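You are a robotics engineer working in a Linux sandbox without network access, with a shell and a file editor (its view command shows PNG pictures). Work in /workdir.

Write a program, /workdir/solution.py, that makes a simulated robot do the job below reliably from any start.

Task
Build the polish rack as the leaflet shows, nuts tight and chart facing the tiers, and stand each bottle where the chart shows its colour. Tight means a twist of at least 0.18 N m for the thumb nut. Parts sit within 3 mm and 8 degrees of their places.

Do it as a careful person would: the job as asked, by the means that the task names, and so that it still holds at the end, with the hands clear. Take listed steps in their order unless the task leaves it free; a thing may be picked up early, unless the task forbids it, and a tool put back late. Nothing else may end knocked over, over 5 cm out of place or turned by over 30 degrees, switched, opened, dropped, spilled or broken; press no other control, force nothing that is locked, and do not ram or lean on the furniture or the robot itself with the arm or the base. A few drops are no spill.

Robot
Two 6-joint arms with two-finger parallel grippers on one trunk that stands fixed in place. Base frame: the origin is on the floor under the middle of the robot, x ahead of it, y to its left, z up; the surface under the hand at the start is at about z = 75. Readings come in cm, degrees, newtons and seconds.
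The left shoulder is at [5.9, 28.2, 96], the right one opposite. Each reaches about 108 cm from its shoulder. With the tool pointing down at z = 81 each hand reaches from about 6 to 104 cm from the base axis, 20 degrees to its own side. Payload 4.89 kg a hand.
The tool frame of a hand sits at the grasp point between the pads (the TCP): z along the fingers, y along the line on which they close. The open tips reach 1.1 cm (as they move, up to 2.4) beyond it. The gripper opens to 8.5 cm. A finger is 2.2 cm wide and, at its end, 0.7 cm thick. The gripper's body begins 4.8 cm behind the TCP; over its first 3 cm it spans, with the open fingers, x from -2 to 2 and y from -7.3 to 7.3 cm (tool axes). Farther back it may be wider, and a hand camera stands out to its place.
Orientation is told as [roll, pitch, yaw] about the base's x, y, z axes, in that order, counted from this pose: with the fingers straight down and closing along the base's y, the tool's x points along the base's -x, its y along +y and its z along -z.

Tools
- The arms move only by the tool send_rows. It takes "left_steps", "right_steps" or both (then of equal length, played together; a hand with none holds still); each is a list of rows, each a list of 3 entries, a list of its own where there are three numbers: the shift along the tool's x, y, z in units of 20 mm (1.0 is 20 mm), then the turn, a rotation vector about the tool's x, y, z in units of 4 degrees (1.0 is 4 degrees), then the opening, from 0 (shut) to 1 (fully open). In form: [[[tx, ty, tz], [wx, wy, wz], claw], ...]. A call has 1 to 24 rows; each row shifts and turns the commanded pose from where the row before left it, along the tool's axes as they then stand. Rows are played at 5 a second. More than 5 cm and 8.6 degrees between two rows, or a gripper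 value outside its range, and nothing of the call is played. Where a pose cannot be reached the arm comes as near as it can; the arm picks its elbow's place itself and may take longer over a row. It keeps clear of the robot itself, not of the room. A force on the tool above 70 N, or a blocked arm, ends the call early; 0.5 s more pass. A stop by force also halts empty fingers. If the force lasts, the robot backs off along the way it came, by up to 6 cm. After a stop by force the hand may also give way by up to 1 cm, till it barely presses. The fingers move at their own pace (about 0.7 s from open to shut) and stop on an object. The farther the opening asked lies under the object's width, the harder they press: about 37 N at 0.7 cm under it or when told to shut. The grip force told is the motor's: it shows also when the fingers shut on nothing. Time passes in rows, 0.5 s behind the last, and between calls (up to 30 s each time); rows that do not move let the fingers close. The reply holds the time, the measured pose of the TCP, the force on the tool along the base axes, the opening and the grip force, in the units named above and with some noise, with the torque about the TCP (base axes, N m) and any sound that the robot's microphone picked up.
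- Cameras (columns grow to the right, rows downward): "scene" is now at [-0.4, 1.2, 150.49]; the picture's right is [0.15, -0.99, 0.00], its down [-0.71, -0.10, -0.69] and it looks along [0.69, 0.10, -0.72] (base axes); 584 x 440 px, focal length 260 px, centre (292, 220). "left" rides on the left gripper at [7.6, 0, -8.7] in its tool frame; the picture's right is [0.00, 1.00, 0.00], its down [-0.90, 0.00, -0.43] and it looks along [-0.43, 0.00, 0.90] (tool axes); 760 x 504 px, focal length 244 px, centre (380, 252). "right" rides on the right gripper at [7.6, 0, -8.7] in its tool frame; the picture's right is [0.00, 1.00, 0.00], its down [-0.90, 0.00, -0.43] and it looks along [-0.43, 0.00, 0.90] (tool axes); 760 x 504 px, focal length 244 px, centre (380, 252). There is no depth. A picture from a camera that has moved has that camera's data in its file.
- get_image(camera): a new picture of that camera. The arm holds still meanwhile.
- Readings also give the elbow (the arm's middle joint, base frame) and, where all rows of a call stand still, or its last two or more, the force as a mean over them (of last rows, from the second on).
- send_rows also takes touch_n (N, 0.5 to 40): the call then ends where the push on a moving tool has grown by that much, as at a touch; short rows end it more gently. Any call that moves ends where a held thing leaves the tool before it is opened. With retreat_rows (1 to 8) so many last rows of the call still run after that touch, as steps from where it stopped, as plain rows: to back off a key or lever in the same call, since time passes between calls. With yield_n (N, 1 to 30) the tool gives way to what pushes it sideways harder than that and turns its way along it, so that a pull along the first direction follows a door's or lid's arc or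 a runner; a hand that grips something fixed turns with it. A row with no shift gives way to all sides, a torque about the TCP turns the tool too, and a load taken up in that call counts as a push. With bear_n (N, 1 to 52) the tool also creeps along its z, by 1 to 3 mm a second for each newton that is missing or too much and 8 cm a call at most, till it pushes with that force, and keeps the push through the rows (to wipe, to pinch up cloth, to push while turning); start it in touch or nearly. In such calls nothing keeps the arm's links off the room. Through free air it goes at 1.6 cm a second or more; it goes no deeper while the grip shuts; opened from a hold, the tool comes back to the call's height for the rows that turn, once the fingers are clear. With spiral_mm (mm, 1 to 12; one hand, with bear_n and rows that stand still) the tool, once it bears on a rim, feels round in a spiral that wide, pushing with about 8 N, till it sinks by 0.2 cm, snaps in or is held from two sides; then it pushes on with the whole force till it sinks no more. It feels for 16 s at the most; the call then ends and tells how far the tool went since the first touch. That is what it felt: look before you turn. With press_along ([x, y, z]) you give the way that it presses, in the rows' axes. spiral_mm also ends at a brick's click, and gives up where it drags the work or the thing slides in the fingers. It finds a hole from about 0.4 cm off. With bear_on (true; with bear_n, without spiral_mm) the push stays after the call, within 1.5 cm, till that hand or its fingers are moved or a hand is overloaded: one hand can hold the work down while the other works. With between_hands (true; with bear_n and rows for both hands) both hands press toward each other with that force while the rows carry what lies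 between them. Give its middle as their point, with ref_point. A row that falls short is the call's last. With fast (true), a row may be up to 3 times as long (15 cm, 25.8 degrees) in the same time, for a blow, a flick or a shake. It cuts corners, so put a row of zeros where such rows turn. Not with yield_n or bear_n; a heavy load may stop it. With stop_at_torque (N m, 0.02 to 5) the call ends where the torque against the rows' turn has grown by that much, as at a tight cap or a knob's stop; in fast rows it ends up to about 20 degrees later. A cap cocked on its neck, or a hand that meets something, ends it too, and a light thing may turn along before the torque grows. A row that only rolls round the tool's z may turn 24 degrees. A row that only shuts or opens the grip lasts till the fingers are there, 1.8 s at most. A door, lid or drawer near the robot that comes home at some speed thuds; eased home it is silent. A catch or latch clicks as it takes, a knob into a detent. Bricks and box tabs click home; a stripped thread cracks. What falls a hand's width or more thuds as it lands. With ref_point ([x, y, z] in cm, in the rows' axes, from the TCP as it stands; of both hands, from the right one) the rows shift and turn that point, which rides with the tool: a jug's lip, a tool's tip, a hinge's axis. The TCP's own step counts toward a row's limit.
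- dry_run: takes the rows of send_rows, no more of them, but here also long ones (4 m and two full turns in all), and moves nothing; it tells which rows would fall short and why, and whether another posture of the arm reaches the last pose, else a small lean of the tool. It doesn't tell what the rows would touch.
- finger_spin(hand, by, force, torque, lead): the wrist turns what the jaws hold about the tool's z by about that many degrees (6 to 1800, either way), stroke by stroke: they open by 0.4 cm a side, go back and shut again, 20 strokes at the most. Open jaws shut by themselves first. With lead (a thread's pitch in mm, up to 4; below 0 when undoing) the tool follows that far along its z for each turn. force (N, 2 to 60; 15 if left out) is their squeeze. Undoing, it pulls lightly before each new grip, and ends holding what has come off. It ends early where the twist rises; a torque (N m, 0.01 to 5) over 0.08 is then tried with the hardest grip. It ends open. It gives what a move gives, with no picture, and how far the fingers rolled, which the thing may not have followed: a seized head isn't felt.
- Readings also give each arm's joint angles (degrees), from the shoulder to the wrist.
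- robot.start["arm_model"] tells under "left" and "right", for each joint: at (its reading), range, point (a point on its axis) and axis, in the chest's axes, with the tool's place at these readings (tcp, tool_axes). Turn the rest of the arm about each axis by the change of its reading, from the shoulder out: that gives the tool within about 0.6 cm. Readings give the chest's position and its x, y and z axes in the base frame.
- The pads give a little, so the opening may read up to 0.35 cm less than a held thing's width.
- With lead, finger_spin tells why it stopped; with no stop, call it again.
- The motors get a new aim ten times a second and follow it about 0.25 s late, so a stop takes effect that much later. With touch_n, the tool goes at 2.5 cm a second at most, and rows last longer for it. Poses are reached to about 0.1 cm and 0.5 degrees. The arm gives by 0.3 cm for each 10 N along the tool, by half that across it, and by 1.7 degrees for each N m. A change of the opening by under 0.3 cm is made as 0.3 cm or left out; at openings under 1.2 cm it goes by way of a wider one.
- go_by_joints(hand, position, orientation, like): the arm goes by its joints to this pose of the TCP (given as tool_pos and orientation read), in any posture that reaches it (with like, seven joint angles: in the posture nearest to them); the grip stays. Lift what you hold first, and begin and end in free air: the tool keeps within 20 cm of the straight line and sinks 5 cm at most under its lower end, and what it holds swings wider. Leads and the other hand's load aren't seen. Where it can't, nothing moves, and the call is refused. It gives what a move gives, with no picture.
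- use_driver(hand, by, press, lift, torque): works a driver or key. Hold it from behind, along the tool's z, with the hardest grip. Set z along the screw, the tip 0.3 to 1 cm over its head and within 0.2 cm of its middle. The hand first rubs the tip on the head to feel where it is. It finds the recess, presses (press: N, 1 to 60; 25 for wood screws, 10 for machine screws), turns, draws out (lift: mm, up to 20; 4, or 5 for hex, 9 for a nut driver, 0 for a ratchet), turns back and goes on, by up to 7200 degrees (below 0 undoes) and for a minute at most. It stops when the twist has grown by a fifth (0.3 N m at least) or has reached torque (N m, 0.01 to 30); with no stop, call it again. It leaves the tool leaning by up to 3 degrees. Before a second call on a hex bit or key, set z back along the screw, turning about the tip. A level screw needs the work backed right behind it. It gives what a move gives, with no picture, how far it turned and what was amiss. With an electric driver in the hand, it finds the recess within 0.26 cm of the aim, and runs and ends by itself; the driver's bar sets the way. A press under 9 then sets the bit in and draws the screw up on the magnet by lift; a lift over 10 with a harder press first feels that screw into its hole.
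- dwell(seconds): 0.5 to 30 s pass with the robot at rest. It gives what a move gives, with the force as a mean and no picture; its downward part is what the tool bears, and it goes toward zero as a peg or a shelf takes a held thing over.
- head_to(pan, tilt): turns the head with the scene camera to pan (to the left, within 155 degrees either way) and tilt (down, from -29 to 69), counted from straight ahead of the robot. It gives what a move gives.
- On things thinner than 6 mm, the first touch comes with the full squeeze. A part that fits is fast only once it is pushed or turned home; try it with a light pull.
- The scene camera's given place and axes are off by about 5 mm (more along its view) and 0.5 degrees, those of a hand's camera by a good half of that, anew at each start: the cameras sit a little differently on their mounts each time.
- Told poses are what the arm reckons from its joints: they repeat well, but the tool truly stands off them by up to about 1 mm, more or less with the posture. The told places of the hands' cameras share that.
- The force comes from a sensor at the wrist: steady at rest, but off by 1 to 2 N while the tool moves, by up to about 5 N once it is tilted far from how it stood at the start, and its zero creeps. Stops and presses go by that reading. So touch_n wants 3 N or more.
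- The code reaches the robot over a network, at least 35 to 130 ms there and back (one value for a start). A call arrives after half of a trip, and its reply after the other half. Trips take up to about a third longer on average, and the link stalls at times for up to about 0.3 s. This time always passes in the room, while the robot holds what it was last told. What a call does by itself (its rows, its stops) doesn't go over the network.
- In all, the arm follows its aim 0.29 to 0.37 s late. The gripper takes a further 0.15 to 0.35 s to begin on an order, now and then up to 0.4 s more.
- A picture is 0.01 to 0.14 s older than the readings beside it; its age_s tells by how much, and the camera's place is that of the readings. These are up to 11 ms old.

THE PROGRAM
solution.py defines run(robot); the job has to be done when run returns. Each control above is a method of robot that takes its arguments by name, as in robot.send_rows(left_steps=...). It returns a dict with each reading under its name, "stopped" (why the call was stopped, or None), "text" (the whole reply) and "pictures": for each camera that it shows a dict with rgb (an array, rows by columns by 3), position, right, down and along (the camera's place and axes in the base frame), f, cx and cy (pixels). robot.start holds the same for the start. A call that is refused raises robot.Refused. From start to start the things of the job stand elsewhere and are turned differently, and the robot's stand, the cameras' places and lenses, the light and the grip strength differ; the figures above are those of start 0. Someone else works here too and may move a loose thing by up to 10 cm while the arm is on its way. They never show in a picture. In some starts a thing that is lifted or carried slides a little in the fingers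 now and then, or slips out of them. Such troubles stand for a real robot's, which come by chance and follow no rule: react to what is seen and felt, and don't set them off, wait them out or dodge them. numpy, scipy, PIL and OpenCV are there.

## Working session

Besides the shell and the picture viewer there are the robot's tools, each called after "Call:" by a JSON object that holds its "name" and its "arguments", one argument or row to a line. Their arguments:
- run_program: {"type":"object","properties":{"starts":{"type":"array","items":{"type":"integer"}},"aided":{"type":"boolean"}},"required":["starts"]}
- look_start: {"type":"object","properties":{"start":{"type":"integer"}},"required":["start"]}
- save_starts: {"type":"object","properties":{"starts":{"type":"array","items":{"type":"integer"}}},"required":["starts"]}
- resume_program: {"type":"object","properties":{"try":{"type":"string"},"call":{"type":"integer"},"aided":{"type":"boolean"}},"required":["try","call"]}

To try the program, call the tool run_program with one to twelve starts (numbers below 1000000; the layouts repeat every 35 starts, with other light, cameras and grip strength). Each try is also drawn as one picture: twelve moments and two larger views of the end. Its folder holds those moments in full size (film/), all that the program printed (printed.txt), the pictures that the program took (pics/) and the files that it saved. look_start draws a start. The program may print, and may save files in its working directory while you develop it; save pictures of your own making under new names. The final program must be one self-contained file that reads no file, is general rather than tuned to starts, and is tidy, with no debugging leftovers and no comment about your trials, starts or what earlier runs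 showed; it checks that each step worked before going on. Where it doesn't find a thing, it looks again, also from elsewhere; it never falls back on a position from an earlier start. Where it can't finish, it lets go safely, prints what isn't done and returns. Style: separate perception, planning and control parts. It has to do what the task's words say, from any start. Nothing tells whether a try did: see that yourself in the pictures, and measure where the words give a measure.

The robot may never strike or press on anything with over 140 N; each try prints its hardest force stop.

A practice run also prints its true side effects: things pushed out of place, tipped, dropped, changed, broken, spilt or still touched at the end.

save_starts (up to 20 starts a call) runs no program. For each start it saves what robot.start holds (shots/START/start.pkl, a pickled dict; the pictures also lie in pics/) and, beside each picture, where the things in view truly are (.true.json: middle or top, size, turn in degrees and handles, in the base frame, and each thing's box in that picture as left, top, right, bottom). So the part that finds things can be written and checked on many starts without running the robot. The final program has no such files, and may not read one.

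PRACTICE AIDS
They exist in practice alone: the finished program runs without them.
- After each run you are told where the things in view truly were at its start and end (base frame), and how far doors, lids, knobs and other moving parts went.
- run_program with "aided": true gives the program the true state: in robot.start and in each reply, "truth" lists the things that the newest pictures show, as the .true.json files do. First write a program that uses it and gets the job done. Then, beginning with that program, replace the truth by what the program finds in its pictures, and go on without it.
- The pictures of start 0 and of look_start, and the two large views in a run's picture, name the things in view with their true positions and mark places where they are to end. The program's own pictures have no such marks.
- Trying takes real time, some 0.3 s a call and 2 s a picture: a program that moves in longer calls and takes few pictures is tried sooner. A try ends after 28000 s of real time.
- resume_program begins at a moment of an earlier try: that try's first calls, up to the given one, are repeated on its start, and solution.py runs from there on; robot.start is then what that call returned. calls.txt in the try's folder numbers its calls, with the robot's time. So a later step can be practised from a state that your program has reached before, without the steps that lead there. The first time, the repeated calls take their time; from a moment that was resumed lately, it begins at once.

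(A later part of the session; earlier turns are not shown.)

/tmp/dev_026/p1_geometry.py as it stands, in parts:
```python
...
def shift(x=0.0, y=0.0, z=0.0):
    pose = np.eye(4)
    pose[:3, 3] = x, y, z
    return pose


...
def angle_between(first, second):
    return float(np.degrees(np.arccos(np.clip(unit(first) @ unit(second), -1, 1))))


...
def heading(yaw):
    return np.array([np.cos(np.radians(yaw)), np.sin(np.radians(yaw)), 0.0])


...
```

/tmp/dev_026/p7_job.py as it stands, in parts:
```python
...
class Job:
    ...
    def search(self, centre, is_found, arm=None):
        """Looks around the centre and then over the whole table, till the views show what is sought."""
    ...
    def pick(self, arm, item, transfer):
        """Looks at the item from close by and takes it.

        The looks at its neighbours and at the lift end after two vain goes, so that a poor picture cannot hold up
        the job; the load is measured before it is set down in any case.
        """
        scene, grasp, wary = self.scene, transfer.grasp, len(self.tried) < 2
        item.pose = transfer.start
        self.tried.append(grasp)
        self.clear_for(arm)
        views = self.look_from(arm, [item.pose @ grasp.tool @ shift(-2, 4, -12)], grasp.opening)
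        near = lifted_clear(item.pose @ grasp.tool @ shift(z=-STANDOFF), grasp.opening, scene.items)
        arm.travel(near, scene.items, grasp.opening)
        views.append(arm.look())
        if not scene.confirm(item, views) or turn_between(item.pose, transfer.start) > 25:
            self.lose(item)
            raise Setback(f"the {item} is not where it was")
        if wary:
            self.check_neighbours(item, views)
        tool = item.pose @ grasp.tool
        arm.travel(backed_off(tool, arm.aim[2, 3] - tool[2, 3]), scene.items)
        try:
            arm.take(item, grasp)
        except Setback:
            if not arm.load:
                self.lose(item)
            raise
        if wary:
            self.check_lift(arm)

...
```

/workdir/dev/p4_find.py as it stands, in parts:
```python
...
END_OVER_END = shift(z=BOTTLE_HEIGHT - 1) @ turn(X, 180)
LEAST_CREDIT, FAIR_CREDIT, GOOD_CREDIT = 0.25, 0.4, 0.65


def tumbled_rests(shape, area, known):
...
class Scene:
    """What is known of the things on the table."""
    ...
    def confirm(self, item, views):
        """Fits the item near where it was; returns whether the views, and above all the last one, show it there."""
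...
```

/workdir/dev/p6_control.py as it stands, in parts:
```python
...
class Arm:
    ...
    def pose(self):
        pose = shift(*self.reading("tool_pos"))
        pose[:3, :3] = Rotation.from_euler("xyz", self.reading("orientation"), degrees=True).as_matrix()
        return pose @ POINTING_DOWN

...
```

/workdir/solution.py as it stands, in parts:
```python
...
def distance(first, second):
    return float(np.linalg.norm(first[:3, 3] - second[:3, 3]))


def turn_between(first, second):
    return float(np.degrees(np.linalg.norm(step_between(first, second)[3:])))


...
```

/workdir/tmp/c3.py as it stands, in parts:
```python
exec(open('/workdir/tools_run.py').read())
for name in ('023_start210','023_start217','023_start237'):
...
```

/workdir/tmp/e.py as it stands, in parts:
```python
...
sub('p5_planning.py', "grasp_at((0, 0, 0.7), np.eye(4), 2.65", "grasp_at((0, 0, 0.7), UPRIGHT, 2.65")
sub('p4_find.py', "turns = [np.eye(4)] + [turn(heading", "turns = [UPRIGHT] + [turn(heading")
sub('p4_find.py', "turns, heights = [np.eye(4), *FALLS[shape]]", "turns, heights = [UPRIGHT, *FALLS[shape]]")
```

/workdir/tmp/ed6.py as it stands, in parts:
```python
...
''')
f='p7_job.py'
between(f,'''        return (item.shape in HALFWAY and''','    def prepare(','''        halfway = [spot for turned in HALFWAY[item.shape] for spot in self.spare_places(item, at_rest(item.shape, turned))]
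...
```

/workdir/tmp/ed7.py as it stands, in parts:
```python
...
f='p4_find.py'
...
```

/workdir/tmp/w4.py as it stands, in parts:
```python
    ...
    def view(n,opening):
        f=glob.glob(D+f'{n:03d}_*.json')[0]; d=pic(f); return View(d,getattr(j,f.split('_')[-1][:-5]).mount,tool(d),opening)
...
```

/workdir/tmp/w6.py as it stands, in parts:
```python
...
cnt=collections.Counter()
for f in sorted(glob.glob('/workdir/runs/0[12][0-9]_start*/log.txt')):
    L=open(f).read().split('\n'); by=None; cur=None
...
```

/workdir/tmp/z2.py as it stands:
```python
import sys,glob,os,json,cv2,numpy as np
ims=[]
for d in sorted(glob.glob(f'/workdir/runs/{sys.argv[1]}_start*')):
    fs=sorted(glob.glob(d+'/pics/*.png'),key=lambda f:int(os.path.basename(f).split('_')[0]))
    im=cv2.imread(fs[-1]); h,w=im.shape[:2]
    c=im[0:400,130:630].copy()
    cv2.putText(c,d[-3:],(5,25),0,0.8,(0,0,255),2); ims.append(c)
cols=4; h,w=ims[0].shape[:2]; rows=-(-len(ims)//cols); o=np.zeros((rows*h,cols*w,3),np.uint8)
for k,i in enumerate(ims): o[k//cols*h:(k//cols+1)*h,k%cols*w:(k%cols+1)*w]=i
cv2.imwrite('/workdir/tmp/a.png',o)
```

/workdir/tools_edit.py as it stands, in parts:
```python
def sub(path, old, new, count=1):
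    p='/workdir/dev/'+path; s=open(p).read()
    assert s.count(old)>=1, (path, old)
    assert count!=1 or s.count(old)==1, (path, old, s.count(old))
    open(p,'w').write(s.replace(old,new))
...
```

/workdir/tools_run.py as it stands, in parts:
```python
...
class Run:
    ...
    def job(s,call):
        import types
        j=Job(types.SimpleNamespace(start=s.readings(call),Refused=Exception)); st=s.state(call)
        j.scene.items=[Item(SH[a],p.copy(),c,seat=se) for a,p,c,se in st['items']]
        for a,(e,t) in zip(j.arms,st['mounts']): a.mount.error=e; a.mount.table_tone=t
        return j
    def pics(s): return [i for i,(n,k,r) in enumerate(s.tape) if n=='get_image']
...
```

```bash
cd /workdir; python3 - <<'E'
from tools_edit import sub
sub('p4_find.py','''LEAST_CREDIT, FAIR_CREDIT, GOOD_CREDIT = 0.25, 0.4, 0.65
''','''LEAST_CREDIT, FAIR_CREDIT, GOOD_CREDIT = 0.25, 0.4, 0.65
SURE_SUPPORT = 0.7
''')
E
cat > tmp/w7.py <<'E'
# displaced-start test of Scene.confirm on recorded close-up views, with and without the restarts
exec(open('/workdir/tools_run.py').read())
import re,collections
rng=np.random.default_rng(0); out=collections.defaultdict(list); cpu=[]
for name in sys.argv[1:]:
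    R=Run(name); P=R.pics()
    for l in open(R.dir+'/log.txt'):
        m=re.match(r'\[(\d+) \d+s\]  confirm True (\w+)( \w+)? (\[.*?\]) .* s=(\S+)',l)
        if not m or rng.random()<0.45: continue
        c=int(m.group(1)); place=np.array(eval(m.group(4))); 
        if c not in P: continue
        j=R.job(c); its=[i for i in j.scene.items if i.shape.name==m.group(2) and i.seat is None and np.linalg.norm(i.place-place)<0.6]
        if not its: continue
        it=its[0]; k=P.index(c); vs=[R.view(P[k-1],j),R.view(c,j)]
        SURE_SUPPORT=0; j.scene.confirm(it,vs); ref=it.pose; mid=it.middle
        d=shift(*rng.uniform(0.7,1.8)*heading(rng.uniform(0,360))); res=[]
        for SURE_SUPPORT in (0,0.7):
            it.pose=d@ref; t0=time.process_time(); ok=j.scene.confirm(it,vs); cpu.append(time.process_time()-t0)
            res.append('lost' if not ok else 'good' if np.linalg.norm(it.middle-mid)<0.2 and angle_between(it.pose[:3,2],ref[:3,2])<3 else 'WRONG')
        out[it.shape.name].append(tuple(res))
for k,v in out.items(): print(k,dict(collections.Counter(v)))
print('cpu max',max(cpu))
E
(python3 tmp/w7.py 023_start210 023_start217 023_start219 023_start226 023_start233 023_start235 > tmp/a.txt 2>&1 &  python3 tmp/w7.py 023_start216 023_start218 023_start221 023_start229 023_start234 023_start237 > tmp/b.txt 2>&1; wait); cat tmp/a.txt tmp/b.txt; python3 tmp/w4.py | grep "^("
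```

```text
side {('WRONG', 'WRONG'): 1, ('lost', 'good'): 3, ('lost', 'WRONG'): 2, ('WRONG', 'good'): 2}
tier {('lost', 'good'): 6, ('good', 'good'): 4}
nut {('lost', 'good'): 7, ('lost', 'lost'): 1}
bottle {('lost', 'good'): 26, ('lost', 'lost'): 6, ('lost', 'WRONG'): 2}
chart {('lost', 'good'): 1, ('lost', 'WRONG'): 1}
cpu max 2.14997922900001
side {('good', 'good'): 2, ('lost', 'good'): 4, ('WRONG', 'good'): 1}
tier {('lost', 'good'): 8, ('good', 'good'): 3}
nut {('lost', 'good'): 8, ('lost', 'lost'): 2}
bottle {('lost', 'good'): 22, ('lost', 'lost'): 8, ('lost', 'WRONG'): 2, ('good', 'good'): 2}
chart {('lost', 'lost'): 3, ('lost', 'good'): 1}
cpu max 2.308307568999993
(498, 500) True purple bottle [54.88, -27.74, 75.9] tilt 0.0 s=0.79
(522, 524) True purple bottle [56.06, -27.81, 75.9] tilt 0.0 s=0.80
```

```bash
cd /workdir; sed -i "s|        out\[it.shape.name\].append(tuple(res))|        out[it.shape.name].append(tuple(res))|; s|            res.append('lost' if not ok.*|&\n            if res[-1]=='WRONG' or res[-1]=='good' and it.support<0.72: print(' ',res[-1],it.shape.name,SURE_SUPPORT,'s %.2f (ref %s) err %.2f tilt %.1f moved %.2f'%(it.support,m.group(5),np.linalg.norm(it.middle-mid),angle_between(it.pose[:3,2],ref[:3,2]),distance(it.pose,d@ref)))|" tmp/w7.py
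(python3 tmp/w7.py 023_start210 023_start217 023_start219 023_start226 023_start233 023_start235 > tmp/a.txt 2>&1 &  python3 tmp/w7.py 023_start216 023_start218 023_start221 023_start229 023_start234 023_start237 > tmp/b.txt 2>&1; wait); cat tmp/a.txt tmp/b.txt | grep '^ '; grep -h " confirm True" runs/02[0-35]_start*/log.txt | python3 -c "
import sys,re,numpy as np
for l in sys.stdin:
    m=re.search(r'confirm (\w+) (\w+) .* s=(\S+) moved (.*\])',l); mv=eval(m.group(4))
    if float(m.group(3))<0.7: print(m.group(2),m.group(3),round(np.linalg.norm(mv[:3]),2),round(np.linalg.norm(mv[3:5]),1),end=' | ')
"
```

```text
  WRONG side 0 s 0.80 (ref 0.95) err 0.41 tilt 0.0 moved 1.00
  WRONG side 0.7 s 0.80 (ref 0.95) err 0.41 tilt 0.0 moved 1.00
  WRONG bottle 0.7 s 0.54 (ref 0.82) err 0.28 tilt 0.0 moved 1.26
  WRONG side 0.7 s 0.56 (ref 0.95) err 2.15 tilt 1.1 moved 0.78
  WRONG side 0 s 0.56 (ref 0.92) err 1.27 tilt 0.0 moved 0.66
  WRONG bottle 0.7 s 0.51 (ref 0.81) err 0.43 tilt 3.8 moved 1.45
  good bottle 0.7 s 0.70 (ref 0.71) err 0.00 tilt 0.0 moved 1.49
  good bottle 0.7 s 0.72 (ref 0.71) err 0.00 tilt 0.0 moved 1.28
  WRONG side 0 s 0.58 (ref 0.90) err 0.61 tilt 0.0 moved 0.72
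  WRONG side 0.7 s 0.69 (ref 0.89) err 0.48 tilt 0.0 moved 1.61
  WRONG chart 0.7 s 0.64 (ref 0.92) err 0.56 tilt 0.0 moved 1.28
  good bottle 0.7 s 0.62 (ref 0.85) err 0.09 tilt 0.0 moved 1.14
  good bottle 0.7 s 0.67 (ref 0.78) err 0.07 tilt 0.0 moved 1.32
  good bottle 0.7 s 0.68 (ref 0.79) err 0.05 tilt 0.0 moved 1.25
  WRONG bottle 0.7 s 0.67 (ref 0.85) err 0.90 tilt 0.5 moved 1.16
  good bottle 0.7 s 0.68 (ref 0.68) err 0.01 tilt 0.0 moved 0.75
  good bottle 0.7 s 0.67 (ref 0.68) err 0.00 tilt 0.0 moved 1.00
  WRONG side 0 s 0.53 (ref 0.89) err 1.79 tilt 0.0 moved 0.24
  WRONG bottle 0.7 s 0.48 (ref 0.83) err 1.00 tilt 4.7 moved 1.06
  good side 0 s 0.63 (ref 0.89) err 0.05 tilt 0.0 moved 0.76
  good bottle 0.7 s 0.63 (ref 0.79) err 0.10 tilt 0.0 moved 1.48
bottle 0.69 0.01 0.0 | bottle 0.68 0.05 0.0 | bottle 0.69 0.53 0.0 | bottle 0.65 0.04 0.0 | bottle 0.62 0.1 0.0 | bottle 0.68 0.08 0.0 | nut 0.57 0.19 3.8 | nut 0.47 0.43 13.0 | nut 0.45 0.08 0.0 | bottle 0.68 0.22 0.0 | bottle 0.62 0.51 3.2 | bottle 0.60 0.31 2.0 | bottle 0.68 0.02 0.0 | bottle 0.68 0.03 0.0 | bottle 0.63 0.06 0.0 | nut 0.59 0.11 0.0 | nut 0.55 0.83 0.0 | bottle 0.67 0.04 0.0 | 
```

```bash
cd /workdir; cp /tmp/dev_026/p4_find.py dev/p4_find.py; python3 - <<'E'
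from tools_edit import sub
sub('p7_job.py','''        The looks at its neighbours and at the lift end after two vain goes, so that a poor picture cannot hold up
        the job; the load is measured before it is set down in any case.
''','''        A weak fit that shifts the item is doubted, and the neighbours and the lift are looked at. That ends after two
        vain goes, so that a poor picture cannot hold up the job; the load is measured before it is set down anyway.
''')
sub('p7_job.py','''        if not scene.confirm(item, views) or turn_between(item.pose, transfer.start) > 25:
''','''        is_there = scene.confirm(item, views) and turn_between(item.pose, transfer.start) <= 25
        if not is_there or wary and item.support < 0.7 and distance(item.pose, transfer.start) > 0.45:
''')
E
./build.sh; awk 'length>120' solution.py | wc -l; diff /tmp/solution_026.py solution.py; grep -n "support" dev/p3_fit.py dev/p2_models.py | head; tmp/fk.sh 20 22 | cut -c1-200 | tail -3; md5sum solution.py; rm -rf /tmp/dev_027; cp -r dev /tmp/dev_027; cp solution.py /tmp/solution_027.py
```

```text
2698 solution.py
0
2364,2365c2364,2365
<         The looks at its neighbours and at the lift end after two vain goes, so that a poor picture cannot hold up
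<         the job; the load is measured before it is set down in any case.
---
>         A weak fit that shifts the item is doubted, and the neighbours and the lift are looked at. That ends after two
>         vain goes, so that a poor picture cannot hold up the job; the load is measured before it is set down anyway.
2375c2375,2376
<         if not scene.confirm(item, views) or turn_between(item.pose, transfer.start) > 25:
---
>         is_there = scene.confirm(item, views) and turn_between(item.pose, transfer.start) <= 25
>         if not is_there or wary and item.support < 0.7 and distance(item.pose, transfer.start) > 0.45:
dev/p3_fit.py:11:    support: float = 0.0
dev/p3_fit.py:265:    Each item's support becomes the share of its visible edges that were found.
dev/p3_fit.py:290:            item.support = found / max(total, 30)

L20 |A nut is tightened to 0.32 N m. |A nut is tightened to 0.32 N m. | r:purple 90>90@57,-22 l0 | r:purple 90>0@57,-21 l60 |OK | 804s 27s
L22 |A nut is tightened to 0.32 N m. | r:nut 0>0@60,-21 l0 |A nut is tightened to 0.32 N m. | r:purple 90>0@59,-21 l60 | r:orange 90>0@62,-10 l60 |OK | 845s 31s
0ea972ffec14bb884bf7ad971ee34171  solution.py
```

Call:
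{"name": "run_program", "arguments": {
  "starts": [300,301,302,306,308,309,310,311,312,313,314,332]
}}

```text
start 300: the program ran to its end; ended at 937 s after 471 calls; force stops 0; side effects: none; picture: runs/027_start300/film.png
truly, at the start (base frame, cm): slotted rack base middle [54.5, 15.0, 75.8], turned -90.0 degrees; stepped side middle [54.0, 56.0, 84.4], turned -90.0 degrees; stepped side middle [54.0, 51.5, 84.4], turned -90.0 degrees; bottle tier middle [54.0, 45.6, 76.9], turned -1.0 degrees; bottle tier middle [54.0, 38.3, 76.9], turned 0.0 degrees; bottle tier middle [54.0, 31.0, 76.9], turned 1.0 degrees; gel polish bottle middle [51.6, -13.3, 79.5], turned -109.0 degrees; gel polish bottle middle [45.0, -2.7, 79.5], turned -6.0 degrees; gel polish bottle middle [59.3, -5.9, 79.5], turned 30.0 degrees; gel polish bottle middle [45.0, -13.4, 79.5], turned -73.0 degrees; gel polish bottle middle [61.5, 0.3, 79.5], turned -60.0 degrees; gel polish bottle middle [51.6, -7.1, 79.5], turned -97.0 degrees; gel polish bottle middle [34.4, -6.8, 76.3], turned 112.0 degrees; gel polish bottle middle [58.2, -13.2, 79.5], turned -73.0 degrees; gel polish bottle middle [54.2, -1.5, 79.5], turned -178.0 degrees; colour chart middle [51.7, -25.1, 81.1], turned -179.0 degrees
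truly, at the end (base frame, cm): slotted rack base middle [54.6, 15.0, 75.8], turned -90.0 degrees; stepped side middle [54.7, 23.3, 83.6], turned -90.0 degrees; stepped side middle [54.6, 6.7, 83.6], turned -91.0 degrees; bottle tier middle [57.9, 15.0, 85.6], turned 90.0 degrees; bottle tier middle [53.3, 15.1, 82.4], turned 90.0 degrees; bottle tier middle [48.7, 15.1, 79.2], turned 90.0 degrees; gel polish bottle middle [48.7, 19.8, 82.4], turned -109.0 degrees; gel polish bottle middle [48.7, 15.1, 82.4], turned -6.0 degrees; gel polish bottle middle [48.7, 10.5, 82.4], turned 30.0 degrees; gel polish bottle middle [53.4, 19.6, 85.6], turned -74.0 degrees; gel polish bottle middle [53.3, 15.0, 85.6], turned -120.0 degrees; gel polish bottle middle [53.3, 10.5, 85.6], turned -97.0 degrees; gel polish bottle middle [58.0, 19.6, 88.8], turned -140.0 degrees; gel polish bottle middle [57.9, 15.0, 88.8], turned -73.0 degrees; gel polish bottle middle [57.9, 10.5, 88.8], turned -178.0 degrees; colour chart middle [61.6, 14.9, 94.8], turned -90.0 degrees
A nut is tightened to 0.29 N m.
A nut is tightened to 0.28 N m.
The rack is built and all bottles stand in their places.

start 301: the program ran to its end; ended at 1016 s after 535 calls; force stops 0; side effects: none; picture: runs/027_start301/film.png
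truly, at the start (base frame, cm): slotted rack base middle [64.5, 0.0, 75.8], turned -90.0 degrees; stepped side middle [56.6, 42.5, 84.4], turned -86.0 degrees; stepped side middle [57.0, 38.1, 84.4], turned -86.0 degrees; bottle tier middle [64.5, 31.8, 76.9], turned 5.0 degrees; bottle tier middle [58.0, 24.9, 76.9], turned 4.0 degrees; bottle tier middle [58.5, 17.6, 76.9], turned 5.0 degrees; gel polish bottle middle [61.5, -28.9, 79.5], turned -110.0 degrees; gel polish bottle middle [51.6, -15.8, 79.5], turned -104.0 degrees; gel polish bottle middle [62.8, -21.7, 79.5], turned 52.0 degrees; gel polish bottle middle [58.4, -35.1, 79.5], turned -6.0 degrees; gel polish bottle middle [75.9, -16.4, 78.2], turned -91.0 degrees; gel polish bottle middle [67.6, -16.4, 79.5], turned 84.0 degrees; gel polish bottle middle [52.4, -22.1, 79.5], turned -118.0 degrees; gel polish bottle middle [68.1, -28.9, 79.5], turned -74.0 degrees; gel polish bottle middle [56.6, -17.2, 79.5], turned 171.0 degrees; colour chart middle [61.5, -40.7, 81.1], turned 180.0 degrees
truly, at the end (base frame, cm): slotted rack base middle [64.9, 0.1, 75.8], turned -89.0 degrees; stepped side middle [64.8, 8.4, 83.6], turned -89.0 degrees; stepped side middle [65.1, -8.2, 83.6], turned -89.0 degrees; bottle tier middle [68.2, 0.1, 85.6], turned -89.0 degrees; bottle tier middle [63.6, 0.1, 82.4], turned 91.0 degrees; bottle tier middle [59.0, 0.1, 79.2], turned 91.0 degrees; gel polish bottle middle [58.9, 4.7, 82.4], turned -109.0 degrees; gel polish bottle middle [58.9, 0.0, 82.4], turned -102.0 degrees; gel polish bottle middle [59.1, -4.5, 82.4], turned 53.0 degrees; gel polish bottle middle [63.6, 4.8, 85.6], turned -5.0 degrees; gel polish bottle middle [63.6, 0.0, 85.6], turned -42.0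 degrees; gel polish bottle middle [63.7, -4.5, 85.6], turned 80.0 degrees; gel polish bottle middle [68.1, 4.8, 88.8], turned -121.0 degrees; gel polish bottle middle [68.2, 0.2, 88.8], turned -73.0 degrees; gel polish bottle middle [68.2, -4.4, 88.8], turned 98.0 degrees; colour chart middle [71.9, 0.1, 94.8], turned -89.0 degrees
A nut is tightened to 0.27 N m.
A nut is tightened to 0.27 N m.
black bottle: the black bottle has slipped out of the fingers
blue bottle: the blue bottle has slid in the fingers
blue bottle: the blue bottle has slid in the fingers
teal bottle: the teal bottle is not where it was
The rack is built and all bottles stand in their places.

start 302: the program ran to its end; ended at 965 s after 491 calls; force stops 0; side effects: none; picture: runs/027_start302/film.png
truly, at the start (base frame, cm): slotted rack base middle [66.1, 5.9, 75.8], turned 7.0 degrees; stepped side middle [70.7, 47.1, 84.4], turned -97.0 degrees; stepped side middle [70.1, 42.6, 84.4], turned -97.0 degrees; bottle tier middle [69.4, 36.8, 76.9], turned -8.0 degrees; bottle tier middle [68.5, 29.5, 76.9], turned -7.0 degrees; bottle tier middle [67.6, 22.3, 76.9], turned -6.0 degrees; gel polish bottle middle [57.2, -29.8, 79.5], turned 168.0 degrees; gel polish bottle middle [50.0, -11.0, 76.3], turned -95.0 degrees; gel polish bottle middle [72.7, -15.6, 79.5], turned -82.0 degrees; gel polish bottle middle [69.1, -21.5, 79.5], turned -130.0 degrees; gel polish bottle middle [72.3, -9.4, 79.5], turned -106.0 degrees; gel polish bottle middle [66.1, -16.1, 79.5], turned -94.0 degrees; gel polish bottle middle [49.4, -20.6, 76.4], turned 90.0 degrees; gel polish bottle middle [76.4, -20.9, 79.5], turned -8.0 degrees; gel polish bottle middle [65.7, -9.9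, 79.5], turned -106.0 degrees; colour chart middle [67.4, -34.0, 81.1], turned -176.0 degrees
truly, at the end (base frame, cm): slotted rack base middle [66.1, 5.9, 75.8], turned 7.0 degrees; stepped side middle [57.9, 4.9, 83.6], turned 6.0 degrees; stepped side middle [74.4, 6.8, 83.6], turned 6.0 degrees; bottle tier middle [65.8, 9.1, 85.6], turned 6.0 degrees; bottle tier middle [66.4, 4.5, 82.4], turned 6.0 degrees; bottle tier middle [66.8, -0.1, 79.2], turned 6.0 degrees; gel polish bottle middle [62.2, -0.5, 82.4], turned 84.0 degrees; gel polish bottle middle [66.8, 0.0, 82.4], turned -150.0 degrees; gel polish bottle middle [71.4, 0.5, 82.4], turned 14.0 degrees; gel polish bottle middle [61.7, 4.0, 85.6], turned -33.0 degrees; gel polish bottle middle [66.4, 4.5, 85.6], turned -10.0 degrees; gel polish bottle middle [71.0, 5.0, 85.6], turned 1.0 degrees; gel polish bottle middle [61.2, 8.6, 88.8], turned -125.0 degrees; gel polish bottle middle [65.7, 9.2, 88.8], turned 88.0 degrees; gel polish bottle middle [70.3, 9.7, 88.8], turned 170.0 degrees; colour chart middle [65.4, 12.8, 94.8], turned 7.0 degrees
A nut is tightened to 0.29 N m.
A nut is tightened to 0.34 N m.
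The rack is built and all bottles stand in their places.

start 306: the program ran to its end; ended at 957 s after 466 calls; force stops 0; side effects: none; picture: runs/027_start306/film.png
truly, at the start (base frame, cm): slotted rack base middle [63.4, 5.3, 75.8], turned -90.0 degrees; stepped side middle [59.6, 46.7, 84.4], turned -88.0 degrees; stepped side middle [59.8, 42.2, 84.4], turned -88.0 degrees; bottle tier middle [59.9, 36.3, 76.9], turned 1.0 degrees; bottle tier middle [60.2, 29.0, 76.9], turned 2.0 degrees; bottle tier middle [62.6, 21.8, 76.9], turned -171.0 degrees; gel polish bottle middle [70.4, -30.0, 79.5], turned 174.0 degrees; gel polish bottle middle [44.2, -30.3, 76.3], turned -99.0 degrees; gel polish bottle middle [66.7, -18.5, 79.5], turned 43.0 degrees; gel polish bottle middle [55.9, -24.7, 79.5], turned -155.0 degrees; gel polish bottle middle [71.4, -12.2, 79.5], turned -47.0 degrees; gel polish bottle middle [61.5, -17.7, 79.5], turned -98.0 degrees; gel polish bottle middle [54.9, -17.7, 79.5], turned -86.0 degrees; gel polish bottle middle [65.4, -24.2, 79.5], turned 4.0 degrees; gel polish bottle middle [60.6, -12.0, 79.5], turned 48.0 degrees; colour chart middle [61.5, -35.7, 81.1], turned 180.0 degrees
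truly, at the end (base frame, cm): slotted rack base middle [63.5, 5.4, 75.8], turned -90.0 degrees; stepped side middle [63.6, 13.7, 83.6], turned -90.0 degrees; stepped side middle [63.6, -2.9, 83.6], turned -90.0 degrees; bottle tier middle [66.9, 5.4, 85.6], turned -90.0 degrees; bottle tier middle [62.2, 5.4, 82.4], turned 90.0 degrees; bottle tier middle [57.6, 5.4, 79.2], turned 90.0 degrees; gel polish bottle middle [57.7, 10.0, 82.4], turned 174.0 degrees; gel polish bottle middle [57.6, 5.4, 82.4], turned 113.0 degrees; gel polish bottle middle [57.6, 0.9, 82.4], turned 43.0 degrees; gel polish bottle middle [62.3, 10.1, 85.6], turned -156.0 degrees; gel polish bottle middle [62.3, 5.4, 85.6], turned -17.0 degrees; gel polish bottle middle [62.1, 0.8, 85.6], turned -98.0 degrees; gel polish bottle middle [66.9, 10.0, 88.8], turned -86.0 degrees; gel polish bottle middle [66.9, 5.5, 88.8], turned 4.0 degrees; gel polish bottle middle [66.8, 0.8, 88.8], turned 48.0 degrees; colour chart middle [70.5, 5.3, 94.8], turned -90.0 degrees
A nut is tightened to 0.29 N m.
A nut is tightened to 0.28 N m.
The rack is built and all bottles stand in their places.

start 308: the program ran to its end; ended at 1049 s after 522 calls; force stops 0; side effects: none; picture: runs/027_start308/film.png
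truly, at the start (base frame, cm): slotted rack base middle [69.5, 10.0, 75.8], turned -90.0 degrees; stepped side middle [65.5, 51.0, 84.4], turned -90.0 degrees; stepped side middle [65.5, 46.5, 84.4], turned -90.0 degrees; bottle tier middle [65.6, 40.6, 76.9], turned -1.0 degrees; bottle tier middle [65.6, 33.3, 76.9], turned 0.0 degrees; bottle tier middle [65.7, 26.0, 76.9], turned 1.0 degrees; gel polish bottle middle [66.0, -18.8, 79.5], turned -108.0 degrees; gel polish bottle middle [56.9, -4.4, 79.5], turned 140.0 degrees; gel polish bottle middle [76.1, -12.2, 79.5], turned 53.0 degrees; gel polish bottle middle [56.7, -24.6, 79.5], turned -161.0 degrees; gel polish bottle middle [79.5, -5.1, 78.2], turned 94.0 degrees; gel polish bottle middle [65.9, -12.6, 79.5], turned -96.0 degrees; gel polish bottle middle [55.9, -15.8, 79.5], turned 180.0 degrees; gel polish bottle middle [72.6, -18.7, 79.5], turned -72.0 degrees; gel polish bottle middle [67.9, -5.8, 79.5], turned 83.0 degrees; colour chart middle [66.3, -30.6, 81.1], turned -178.0 degrees
truly, at the end (base frame, cm): slotted rack base middle [69.6, 10.0, 75.8], turned -90.0 degrees; stepped side middle [69.7, 18.3, 83.6], turned -91.0 degrees; stepped side middle [69.6, 1.7, 83.6], turned -91.0 degrees; bottle tier middle [72.9, 10.0, 85.6], turned -90.0 degrees; bottle tier middle [68.3, 10.0, 82.4], turned -91.0 degrees; bottle tier middle [63.7, 10.1, 79.2], turned -91.0 degrees; gel polish bottle middle [63.7, 14.7, 82.4], turned -109.0 degrees; gel polish bottle middle [63.6, 10.1, 82.4], turned 139.0 degrees; gel polish bottle middle [63.6, 5.5, 82.4], turned 52.0 degrees; gel polish bottle middle [68.2, 14.6, 85.6], turned -165.0 degrees; gel polish bottle middle [68.3, 10.0, 85.6], turned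 69.0 degrees; gel polish bottle middle [68.1, 5.4, 85.6], turned -97.0 degrees; gel polish bottle middle [73.0, 14.6, 88.8], turned 179.0 degrees; gel polish bottle middle [72.9, 10.0, 88.8], turned -74.0 degrees; gel polish bottle middle [72.8, 5.3, 88.8], turned 71.0 degrees; colour chart middle [76.6, 9.8, 94.8], turned -91.0 degrees
A nut is tightened to 0.31 N m.
A nut is tightened to 0.30 N m.
black bottle: the black bottle has slipped out of the fingers
black bottle: the black bottle has slid in the fingers
teal bottle: the teal bottle has slipped out of the fingers
The rack is built and all bottles stand in their places.

start 309: the program ran to its end; ended at 1202 s after 607 calls; force stops 0; side effects: none; picture: runs/027_start309/film.png
truly, at the start (base frame, cm): slotted rack base middle [50.8, 5.5, 75.8], turned -176.0 degrees; stepped side middle [51.1, 47.9, 84.4], turned -91.0 degrees; stepped side middle [51.0, 43.4, 84.4], turned -91.0 degrees; bottle tier middle [50.9, 37.5, 76.9], turned -2.0 degrees; bottle tier middle [50.8, 30.2, 76.9], turned -1.0 degrees; bottle tier middle [50.6, 22.9, 76.9], turned 0.0 degrees; gel polish bottle middle [51.5, -23.9, 79.5], turned -110.0 degrees; gel polish bottle middle [35.3, -16.2, 76.3], turned -106.0 degrees; gel polish bottle middle [64.9, -17.9, 78.4], turned -1.0 degrees; gel polish bottle middle [41.8, -22.0, 79.5], turned -56.0 degrees; gel polish bottle middle [64.9, -24.1, 78.3], turned 82.0 degrees; gel polish bottle middle [51.5, -17.7, 79.5], turned -98.0 degrees; gel polish bottle middle [46.1, -12.3, 79.5], turned 96.0 degrees; gel polish bottle middle [42.9, -30.1, 79.5], turned 127.0 degrees; gel polish bottle middle [51.5, -11.5, 79.5], turned -110.0 degrees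; colour chart middle [51.5, -35.7, 81.1], turned 180.0 degrees
truly, at the end (base frame, cm): slotted rack base middle [50.9, 5.2, 75.8], turned -176.0 degrees; stepped side middle [42.6, 4.7, 83.6], turned 3.0 degrees; stepped side middle [59.2, 5.8, 83.6], turned 3.0 degrees; bottle tier middle [50.7, 8.4, 85.6], turned 4.0 degrees; bottle tier middle [51.0, 3.8, 82.4], turned 4.0 degrees; bottle tier middle [51.3, -0.8, 79.2], turned 4.0 degrees; gel polish bottle middle [46.7, -1.1, 82.4], turned 163.0 degrees; gel polish bottle middle [51.3, -0.8, 82.4], turned -164.0 degrees; gel polish bottle middle [55.9, -0.5, 82.4], turned 86.0 degrees; gel polish bottle middle [46.4, 3.5, 85.6], turned 38.0 degrees; gel polish bottle middle [51.0, 3.8, 85.6], turned 172.0 degrees; gel polish bottle middle [55.6, 4.1, 85.6], turned -5.0 degrees; gel polish bottle middle [46.1, 8.1, 88.8], turned -165.0 degrees; gel polish bottle middle [50.6, 8.3, 88.8], turned -139.0 degrees; gel polish bottle middle [55.4, 8.7, 88.8], turned 168.0 degrees; colour chart middle [50.5, 12.1, 94.8], turned 4.0 degrees
A nut is tightened to 0.28 N m.
A nut is tightened to 0.27 N m.
purple bottle: the purple bottle has slid in the fingers
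orange bottle: the orange bottle has slipped out of the fingers
orange bottle: there is no way to take the orange bottle
The rack is built and all bottles stand in their places.

start 310: the program ran to its end; ended at 947 s after 470 calls; force stops 0; side effects: none; picture: runs/027_start310/film.png
truly, at the start (base frame, cm): slotted rack base middle [69.5, 10.0, 75.8], turned -90.0 degrees; stepped side middle [68.3, 52.9, 84.4], turned -98.0 degrees; stepped side middle [67.7, 48.4, 84.4], turned -98.0 degrees; bottle tier middle [66.9, 42.6, 76.9], turned -9.0 degrees; bottle tier middle [65.9, 35.3, 76.9], turned -8.0 degrees; bottle tier middle [64.9, 28.1, 76.9], turned -7.0 degrees; gel polish bottle middle [63.3, -22.6, 79.5], turned 126.0 degrees; gel polish bottle middle [58.2, -7.6, 79.5], turned 81.0 degrees; gel polish bottle middle [73.1, -12.7, 79.5], turned -86.0 degrees; gel polish bottle middle [57.6, -21.9, 79.5], turned -169.0 degrees; gel polish bottle middle [75.4, -8.0, 79.5], turned 84.0 degrees; gel polish bottle middle [66.5, -12.7, 79.5], turned -98.0 degrees; gel polish bottle middle [59.9, -12.7, 79.5], turned -86.0 degrees; gel polish bottle middle [73.1, -18.9, 79.5], turned -74.0 degrees; gel polish bottle middle [65.9, -7.3, 79.5], turned 20.0 degrees; colour chart middle [66.5, -30.7, 81.1], turned 180.0 degrees
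truly, at the end (base frame, cm): slotted rack base middle [69.4, 10.0, 75.8], turned -90.0 degrees; stepped side middle [69.5, 18.3, 83.6], turned -90.0 degrees; stepped side middle [69.4, 1.7, 83.6], turned -91.0 degrees; bottle tier middle [72.7, 9.9, 85.6], turned 90.0 degrees; bottle tier middle [68.1, 10.0, 82.4], turned 90.0 degrees; bottle tier middle [63.5, 10.0, 79.2], turned 90.0 degrees; gel polish bottle middle [63.5, 14.7, 82.4], turned 126.0 degrees; gel polish bottle middle [63.5, 10.1, 82.4], turned 80.0 degrees; gel polish bottle middle [63.5, 5.4, 82.4], turned -86.0 degrees; gel polish bottle middle [68.1, 14.6, 85.6], turned -169.0 degrees; gel polish bottle middle [68.1, 9.9, 85.6], turned 83.0 degrees; gel polish bottle middle [68.1, 5.4, 85.6], turned -98.0 degrees; gel polish bottle middle [72.8, 14.4, 88.8], turned -101.0 degrees; gel polish bottle middle [72.7, 9.9, 88.8], turned -78.0 degrees; gel polish bottle middle [72.7, 5.2, 88.8], turned 20.0 degrees; colour chart middle [76.3, 9.8, 94.8], turned -90.0 degrees
A nut is tightened to 0.30 N m.
A nut is tightened to 0.30 N m.
green bottle: the green bottle has slid in the fingers
The rack is built and all bottles stand in their places.

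start 311: the program ran to its end; ended at 1004 s after 469 calls; force stops 0; side effects: none; picture: runs/027_start311/film.png
truly, at the start (base frame, cm): slotted rack base middle [61.3, 1.1, 75.8], turned -88.0 degrees; stepped side middle [60.6, 43.2, 84.4], turned -97.0 degrees; stepped side middle [60.1, 38.8, 84.4], turned -97.0 degrees; bottle tier middle [59.4, 32.9, 76.9], turned -8.0 degrees; bottle tier middle [58.6, 25.7, 76.9], turned -7.0 degrees; bottle tier middle [57.7, 18.4, 76.9], turned -6.0 degrees; gel polish bottle middle [67.4, -26.8, 79.5], turned -34.0 degrees; gel polish bottle middle [54.6, -14.2, 79.5], turned 35.0 degrees; gel polish bottle middle [70.1, -20.1, 79.5], turned 133.0 degrees; gel polish bottle middle [53.4, -29.5, 79.5], turned -105.0 degrees; gel polish bottle middle [75.3, -28.8, 78.5], turned 88.0 degrees; gel polish bottle middle [61.5, -22.7, 79.5], turned -98.0 degrees; gel polish bottle middle [45.1, -17.9, 76.3], turned -74.0 degrees; gel polish bottle middle [67.0, -35.9, 79.5], turned 83.0 degrees; gel polish bottle middle [62.1, -14.5, 79.5], turned 40.0 degrees; colour chart middle [61.5, -40.7, 81.1], turned 180.0 degrees
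truly, at the end (base frame, cm): slotted rack base middle [61.3, 1.0, 75.8], turned -88.0 degrees; stepped side middle [61.0, 9.3, 83.6], turned -88.0 degrees; stepped side middle [61.5, -7.3, 83.6], turned -88.0 degrees; bottle tier middle [64.5, 1.2, 85.6], turned -88.0 degrees; bottle tier middle [59.9, 1.0, 82.4], turned -88.0 degrees; bottle tier middle [55.2, 0.9, 79.2], turned -88.0 degrees; gel polish bottle middle [55.2, 5.4, 82.4], turned -32.0 degrees; gel polish bottle middle [55.3, 0.8, 82.4], turned 37.0 degrees; gel polish bottle middle [55.3, -3.8, 82.4], turned 134.0 degrees; gel polish bottle middle [59.7, 5.7, 85.6], turned -103.0 degrees; gel polish bottle middle [59.8, 1.1, 85.6], turned 117.0 degrees; gel polish bottle middle [59.9, -3.5, 85.6], turned -96.0 degrees; gel polish bottle middle [64.3, 5.8, 88.8], turned 144.0 degrees; gel polish bottle middle [64.4, 1.2, 88.8], turned 84.0 degrees; gel polish bottle middle [64.6, -3.4, 88.8], turned 27.0 degrees; colour chart middle [68.2, 1.2, 94.8], turned -88.0 degrees
A nut is tightened to 0.35 N m.
A nut is tightened to 0.30 N m.
The rack is built and all bottles stand in their places.

start 312: the program ran to its end; ended at 977 s after 508 calls; force stops 0; side effects: none; picture: runs/027_start312/film.png
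truly, at the start (base frame, cm): slotted rack base middle [69.5, 0.0, 75.8], turned -90.0 degrees; stepped side middle [63.5, 41.7, 84.4], turned -84.0 degrees; stepped side middle [63.9, 37.2, 84.4], turned -84.0 degrees; bottle tier middle [64.5, 31.3, 76.9], turned 5.0 degrees; bottle tier middle [65.3, 24.0, 76.9], turned 6.0 degrees; bottle tier middle [66.0, 16.8, 76.9], turned 7.0 degrees; gel polish bottle middle [68.6, -29.3, 79.5], turned 23.0 degrees; gel polish bottle middle [59.9, -16.5, 79.5], turned -98.0 degrees; gel polish bottle middle [75.2, -23.9, 79.5], turned -61.0 degrees; gel polish bottle middle [57.0, -32.1, 79.5], turned 142.0 degrees; gel polish bottle middle [80.3, -15.7, 77.9], turned -72.0 degrees; gel polish bottle middle [66.5, -22.7, 79.5], turned -98.0 degrees; gel polish bottle middle [56.4, -21.7, 79.5], turned 85.0 degrees; gel polish bottle middle [75.5, -35.2, 79.5], turned -9.0 degrees; gel polish bottle middle [49.3, -27.3, 76.3], turned -90.0 degrees; colour chart middle [66.5, -40.7, 81.1], turned 180.0 degrees
truly, at the end (base frame, cm): slotted rack base middle [69.6, 0.0, 75.8], turned -90.0 degrees; stepped side middle [69.6, 8.3, 83.6], turned -90.0 degrees; stepped side middle [69.6, -8.3, 83.6], turned -90.0 degrees; bottle tier middle [72.8, 0.0, 85.6], turned 90.0 degrees; bottle tier middle [68.3, 0.1, 82.4], turned -90.0 degrees; bottle tier middle [63.7, 0.1, 79.2], turned 90.0 degrees; gel polish bottle middle [63.7, 4.6, 82.4], turned 23.0 degrees; gel polish bottle middle [63.6, 0.0, 82.4], turned -98.0 degrees; gel polish bottle middle [63.7, -4.5, 82.4], turned -61.0 degrees; gel polish bottle middle [68.2, 4.6, 85.6], turned 142.0 degrees; gel polish bottle middle [68.3, 0.1, 85.6], turned 32.0 degrees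; gel polish bottle middle [68.2, -4.6, 85.6], turned -99.0 degrees; gel polish bottle middle [72.9, 4.7, 88.8], turned 84.0 degrees; gel polish bottle middle [72.9, 0.0, 88.8], turned -10.0 degrees; gel polish bottle middle [72.7, -4.7, 88.8], turned 86.0 degrees; colour chart middle [76.5, -0.1, 94.8], turned -90.0 degrees
bottom tier: the tier has slipped out of the fingers
A nut is tightened to 0.27 N m.
A nut is tightened to 0.32 N m.
teal bottle: the teal bottle has slipped out of the fingers
The rack is built and all bottles stand in their places.

start 313: the program ran to its end; ended at 32 s after 22 calls; force stops 0; side effects: none; picture: runs/027_start313/film.png
truly, at the start (base frame, cm): slotted rack base middle [54.5, 10.0, 75.8], turned -90.0 degrees; stepped side middle [51.5, 51.7, 84.4], turned -90.0 degrees; stepped side middle [51.5, 47.2, 84.4], turned -90.0 degrees; bottle tier middle [57.9, 42.1, 76.9], turned -175.0 degrees; bottle tier middle [51.5, 34.0, 76.9], turned 0.0 degrees; bottle tier middle [51.5, 26.7, 76.9], turned 1.0 degrees; gel polish bottle middle [50.3, -17.9, 79.5], turned 66.0 degrees; gel polish bottle middle [51.4, -11.2, 79.5], turned 126.0 degrees; gel polish bottle middle [60.6, -12.7, 79.5], turned 61.0 degrees; gel polish bottle middle [44.9, -18.9, 79.5], turned -74.0 degrees; gel polish bottle middle [61.5, -25.7, 79.5], turned -142.0 degrees; gel polish bottle middle [55.3, -5.5, 79.5], turned -79.0 degrees; gel polish bottle middle [44.9, -12.7, 79.5], turned -86.0 degrees; gel polish bottle middle [58.1, -18.9, 79.5], turned -74.0 degrees; gel polish bottle middle [50.4, -5.5, 79.5], turned 14.0 degrees; colour chart middle [51.5, -30.7, 81.1], turned -180.0 degrees
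truly, at the end (base frame, cm): slotted rack base middle [54.5, 10.0, 75.8], turned -90.0 degrees; stepped side middle [51.5, 51.7, 84.4], turned -90.0 degrees; stepped side middle [51.5, 47.2, 84.4], turned -90.0 degrees; bottle tier middle [57.9, 42.1, 76.9], turned -175.0 degrees; bottle tier middle [51.5, 34.0, 76.9], turned 0.0 degrees; bottle tier middle [51.5, 26.7, 76.9], turned 1.0 degrees; gel polish bottle middle [50.3, -17.9, 79.5], turned 66.0 degrees; gel polish bottle middle [51.4, -11.2, 79.5], turned 126.0 degrees; gel polish bottle middle [60.6, -12.7, 79.5], turned 61.0 degrees; gel polish bottle middle [44.9, -18.9, 79.5], turned -74.0 degrees; gel polish bottle middle [61.5, -25.7, 79.5], turned -142.0 degrees; gel polish bottle middle [55.3, -5.5, 79.5], turned -79.0 degrees; gel polish bottle middle [44.9, -12.7, 79.5], turned -86.0 degrees; gel polish bottle middle [58.1, -18.9, 79.5], turned -74.0 degrees; gel polish bottle middle [50.4, -5.5, 79.5], turned 14.0 degrees; colour chart middle [51.5, -30.7, 81.1], turned -180.0 degrees
Stopped (Setback): the base is not to be found.
Not done: the whole job.

start 314: the program ran to its end; ended at 972 s after 489 calls; force stops 0; side effects: none; picture: runs/027_start314/film.png
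truly, at the start (base frame, cm): slotted rack base middle [64.5, 10.0, 75.8], turned -90.0 degrees; stepped side middle [57.7, 52.8, 84.4], turned -91.0 degrees; stepped side middle [57.6, 48.3, 84.4], turned -91.0 degrees; bottle tier middle [65.4, 42.5, 76.9], turned -171.0 degrees; bottle tier middle [57.3, 35.1, 76.9], turned -1.0 degrees; bottle tier middle [57.2, 27.8, 76.9], turned 0.0 degrees; gel polish bottle middle [65.4, -24.3, 79.5], turned 92.0 degrees; gel polish bottle middle [66.7, -5.2, 79.5], turned 9.0 degrees; gel polish bottle middle [71.9, -12.4, 79.5], turned -55.0 degrees; gel polish bottle middle [54.9, -18.9, 79.5], turned -74.0 degrees; gel polish bottle middle [75.2, -4.1, 78.5], turned -3.0 degrees; gel polish bottle middle [55.3, -13.2, 79.5], turned 167.0 degrees; gel polish bottle middle [51.2, -6.9, 79.5], turned 2.0 degrees; gel polish bottle middle [71.3, -18.7, 79.5], turned -39.0 degrees; gel polish bottle middle [56.3, -5.8, 79.5], turned -69.0 degrees; colour chart middle [61.5, -30.7, 81.1], turned 180.0 degrees
truly, at the end (base frame, cm): slotted rack base middle [64.5, 10.0, 75.8], turned -90.0 degrees; stepped side middle [64.6, 18.3, 83.6], turned -90.0 degrees; stepped side middle [64.6, 1.7, 83.6], turned -90.0 degrees; bottle tier middle [67.8, 10.0, 85.6], turned 90.0 degrees; bottle tier middle [63.2, 10.0, 82.4], turned -90.0 degrees; bottle tier middle [58.6, 10.1, 79.2], turned -90.0 degrees; gel polish bottle middle [58.6, 14.6, 82.4], turned 93.0 degrees; gel polish bottle middle [58.6, 10.0, 82.4], turned -16.0 degrees; gel polish bottle middle [58.6, 5.5, 82.4], turned -55.0 degrees; gel polish bottle middle [63.2, 14.6, 85.6], turned -74.0 degrees; gel polish bottle middle [63.2, 10.0, 85.6], turned -3.0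 degrees; gel polish bottle middle [63.2, 5.3, 85.6], turned 167.0 degrees; gel polish bottle middle [67.8, 14.7, 88.8], turned 2.0 degrees; gel polish bottle middle [67.8, 10.1, 88.8], turned -35.0 degrees; gel polish bottle middle [67.8, 5.3, 88.8], turned -69.0 degrees; colour chart middle [71.5, 9.9, 94.8], turned -90.0 degrees
left side: the side has slipped out of the fingers
left nut: the fingers did not shut on the nut
A nut is tightened to 0.28 N m.
A nut is tightened to 0.31 N m.
The rack is built and all bottles stand in their places.

start 332: the program ran to its end; ended at 970 s after 470 calls; force stops 0; side effects: none; picture: runs/027_start332/film.png
truly, at the start (base frame, cm): slotted rack base middle [59.9, -4.2, 75.8], turned -179.0 degrees; stepped side middle [56.2, 36.4, 84.4], turned -88.0 degrees; stepped side middle [56.3, 31.9, 84.4], turned -88.0 degrees; bottle tier middle [60.3, 26.4, 76.9], turned 177.0 degrees; bottle tier middle [56.9, 18.7, 76.9], turned 2.0 degrees; bottle tier middle [57.2, 11.4, 76.9], turned 3.0 degrees; gel polish bottle middle [61.5, -33.9, 79.5], turned -110.0 degrees; gel polish bottle middle [55.4, -15.0, 77.1], turned 133.0 degrees; gel polish bottle middle [68.1, -27.7, 79.5], turned -86.0 degrees; gel polish bottle middle [51.6, -36.4, 79.5], turned 162.0 degrees; gel polish bottle middle [70.6, -20.6, 79.5], turned -45.0 degrees; gel polish bottle middle [61.5, -27.7, 79.5], turned -98.0 degrees; gel polish bottle middle [54.9, -27.7, 79.5], turned -86.0 degrees; gel polish bottle middle [71.1, -39.0, 79.5], turned -106.0 degrees; gel polish bottle middle [60.3, -22.7, 79.5], turned -48.0 degrees; colour chart middle [61.5, -45.7, 81.1], turned 180.0 degrees
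truly, at the end (base frame, cm): slotted rack base middle [59.9, -4.2, 75.8], turned -179.0 degrees; stepped side middle [51.6, -4.3, 83.6], turned 0.0 degrees; stepped side middle [68.1, -4.2, 83.6], turned 1.0 degrees; bottle tier middle [59.8, -1.0, 85.6], turned -180.0 degrees; bottle tier middle [59.9, -5.6, 82.4], turned 0.0 degrees; bottle tier middle [59.9, -10.2, 79.2], turned 0.0 degrees; gel polish bottle middle [55.3, -10.2, 82.4], turned 160.0 degrees; gel polish bottle middle [59.9, -10.1, 82.4], turned -108.0 degrees; gel polish bottle middle [64.5, -10.1, 82.4], turned 5.0 degrees; gel polish bottle middle [55.3, -5.7, 85.6], turned -107.0 degrees; gel polish bottle middle [59.9, -5.6, 85.6], turned 46.0 degrees; gel polish bottle middle [64.5, -5.5, 85.6], turned -8.0 degrees; gel polish bottle middle [55.2, -1.0, 88.8], turned -176.0 degrees; gel polish bottle middle [59.8, -0.9, 88.8], turned -14.0 degrees; gel polish bottle middle [64.3, -0.9, 88.8], turned -109.0 degrees; colour chart middle [59.8, 2.7, 94.8], turned 0.0 degrees
A nut is tightened to 0.32 N m.
A nut is tightened to 0.29 N m.
black bottle: the black bottle has slid in the fingers
The rack is built and all bottles stand in their places.
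```

```bash
cd /workdir; python3 - <<'E'
import glob,cv2,numpy as np
fs=sorted(glob.glob('/workdir/runs/027_start313/pics/*.png')); print([f.split('/')[-1] for f in fs])
fs=[f for f in fs if 'scene' not in f][:6]
ims=[cv2.resize(cv2.imread(f),None,fx=0.66,fy=0.66,interpolation=cv2.INTER_AREA) for f in fs]
cv2.imwrite('/workdir/tmp/a.png',np.vstack([np.hstack(ims[:3]),np.hstack(ims[3:6])]))
E
grep -n "^def balance_colours" -B32 -A26 dev/p*.py | cut -d- -f3- 
```

```text
['000_left.png', '000_right.png', '000_scene.png', '002_left.png', '004_right.png', '007_left.png', '009_left.png', '011_right.png', '014_right.png', '016_left.png', '019_left.png', '021_right.png', '023_right.png']
            for layer, weight in enumerate(weights):
                if abs(weight) > 0.1:
                    cv2.scaleAdd(self.edges(z)[layer][window], weight, score, score)
        return score

    def fill_score(self, points):
        """For each place in the area, the share of the points that show the shape's materials."""
        return sum(self.fill(z)[window] for z, window in self.windows(points)) / len(points)

    def likely_poses(self, rest, yaws, count):
        """The places and turns of a resting part at which most of its edges meet edges in the views."""
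        area, stride = self.area, round(self.area.step / 0.25)
        points, normals, signed, upright = (column[::stride] for column in edge_template(self.shape, rest))
        inside = transform(rest, self.shape.core)
        best = np.full((len(area.xs), len(area.ys)), -1e9, np.float32)
        best_yaw = np.zeros(best.shape)
        for yaw in yaws:
            turned = turn(Z, yaw)
            angles = np.arctan2(normals[:, 1], normals[:, 0]) + np.radians(yaw)
            factors = np.column_stack([signed * np.cos(angles), signed * np.sin(angles), ~signed * np.cos(2 * angles),
                                       ~signed * np.sin(2 * angles), np.zeros(len(angles))])
            factors[upright] = 0, 0, 0, 0, 2
            score = self.edge_score(transform(turned, points), factors)
            score *= self.fill_score(transform(turned, inside)) ** 2
            best_yaw[score > best] = yaw
            best = np.maximum(best, score)
        peaks = np.argwhere(best == ndimage.maximum_filter(best, size=int(2.5 / area.step)))
        peaks = sorted(map(tuple, peaks), key=lambda peak: -best[peak])[:count]
        poses = [level_pose((area.xs[row], area.ys[column], 0), best_yaw[row, column]) for row, column in peaks]
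        return [(best[peak] / len(points), pose @ rest) for peak, pose in zip(peaks, poses)]


dev/p4_find.py:134:def balance_colours(views, points, known_tone=(0, 0, 0)):
    """Sets each camera's tone of the table by the commonest tone that it shows at points of a known one."""
    for mount in {view.mount for view in views}:
        tones = tone_of(np.concatenate([view.sample(view.project(points)[0], view.log_rgb)[view.shows(points)]
                                        for view in views if view.mount is mount]))
        if len(tones) > 50:
            commonest = np.median(tones, axis=0)
            for width in (0.12, 0.08, 0.05, 0.04, 0.03, 0.03, 0.03):
                weights = np.exp(-0.5 * (((tones - commonest) * TONE_WEIGHTS / width) ** 2).sum(axis=1))
                commonest = np.average(tones, axis=0, weights=weights + 1e-12)
            mount.table_tone = commonest - known_tone
    for view in views:
        view.forget_materials()


@functools.cache
def bottle_probes():
    """Points inside a bottle and points around it, about its middle, with their weights."""
    def shell(gap):
        return np.concatenate([ring_points(np.interp(z, *np.transpose(BODY_PROFILE + CAP_PROFILE)) + gap, z, 6)
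                               for z in (0.5, 1.7, 2.9, 4.6, 5.6, 6.7)])
    inner = shell(-0.45)
    outer = np.concatenate([shell(0.8), ring_points(0.7, -0.9, 4), ring_points(0.5, BOTTLE_HEIGHT + 0.9, 4)])
    weights = np.r_[np.full(len(inner), 1 / len(inner)), np.full(len(outer), -1 / len(outer))]
    return np.concatenate([inner, outer]) - Z * BOTTLE_HEIGHT / 2, weights
```

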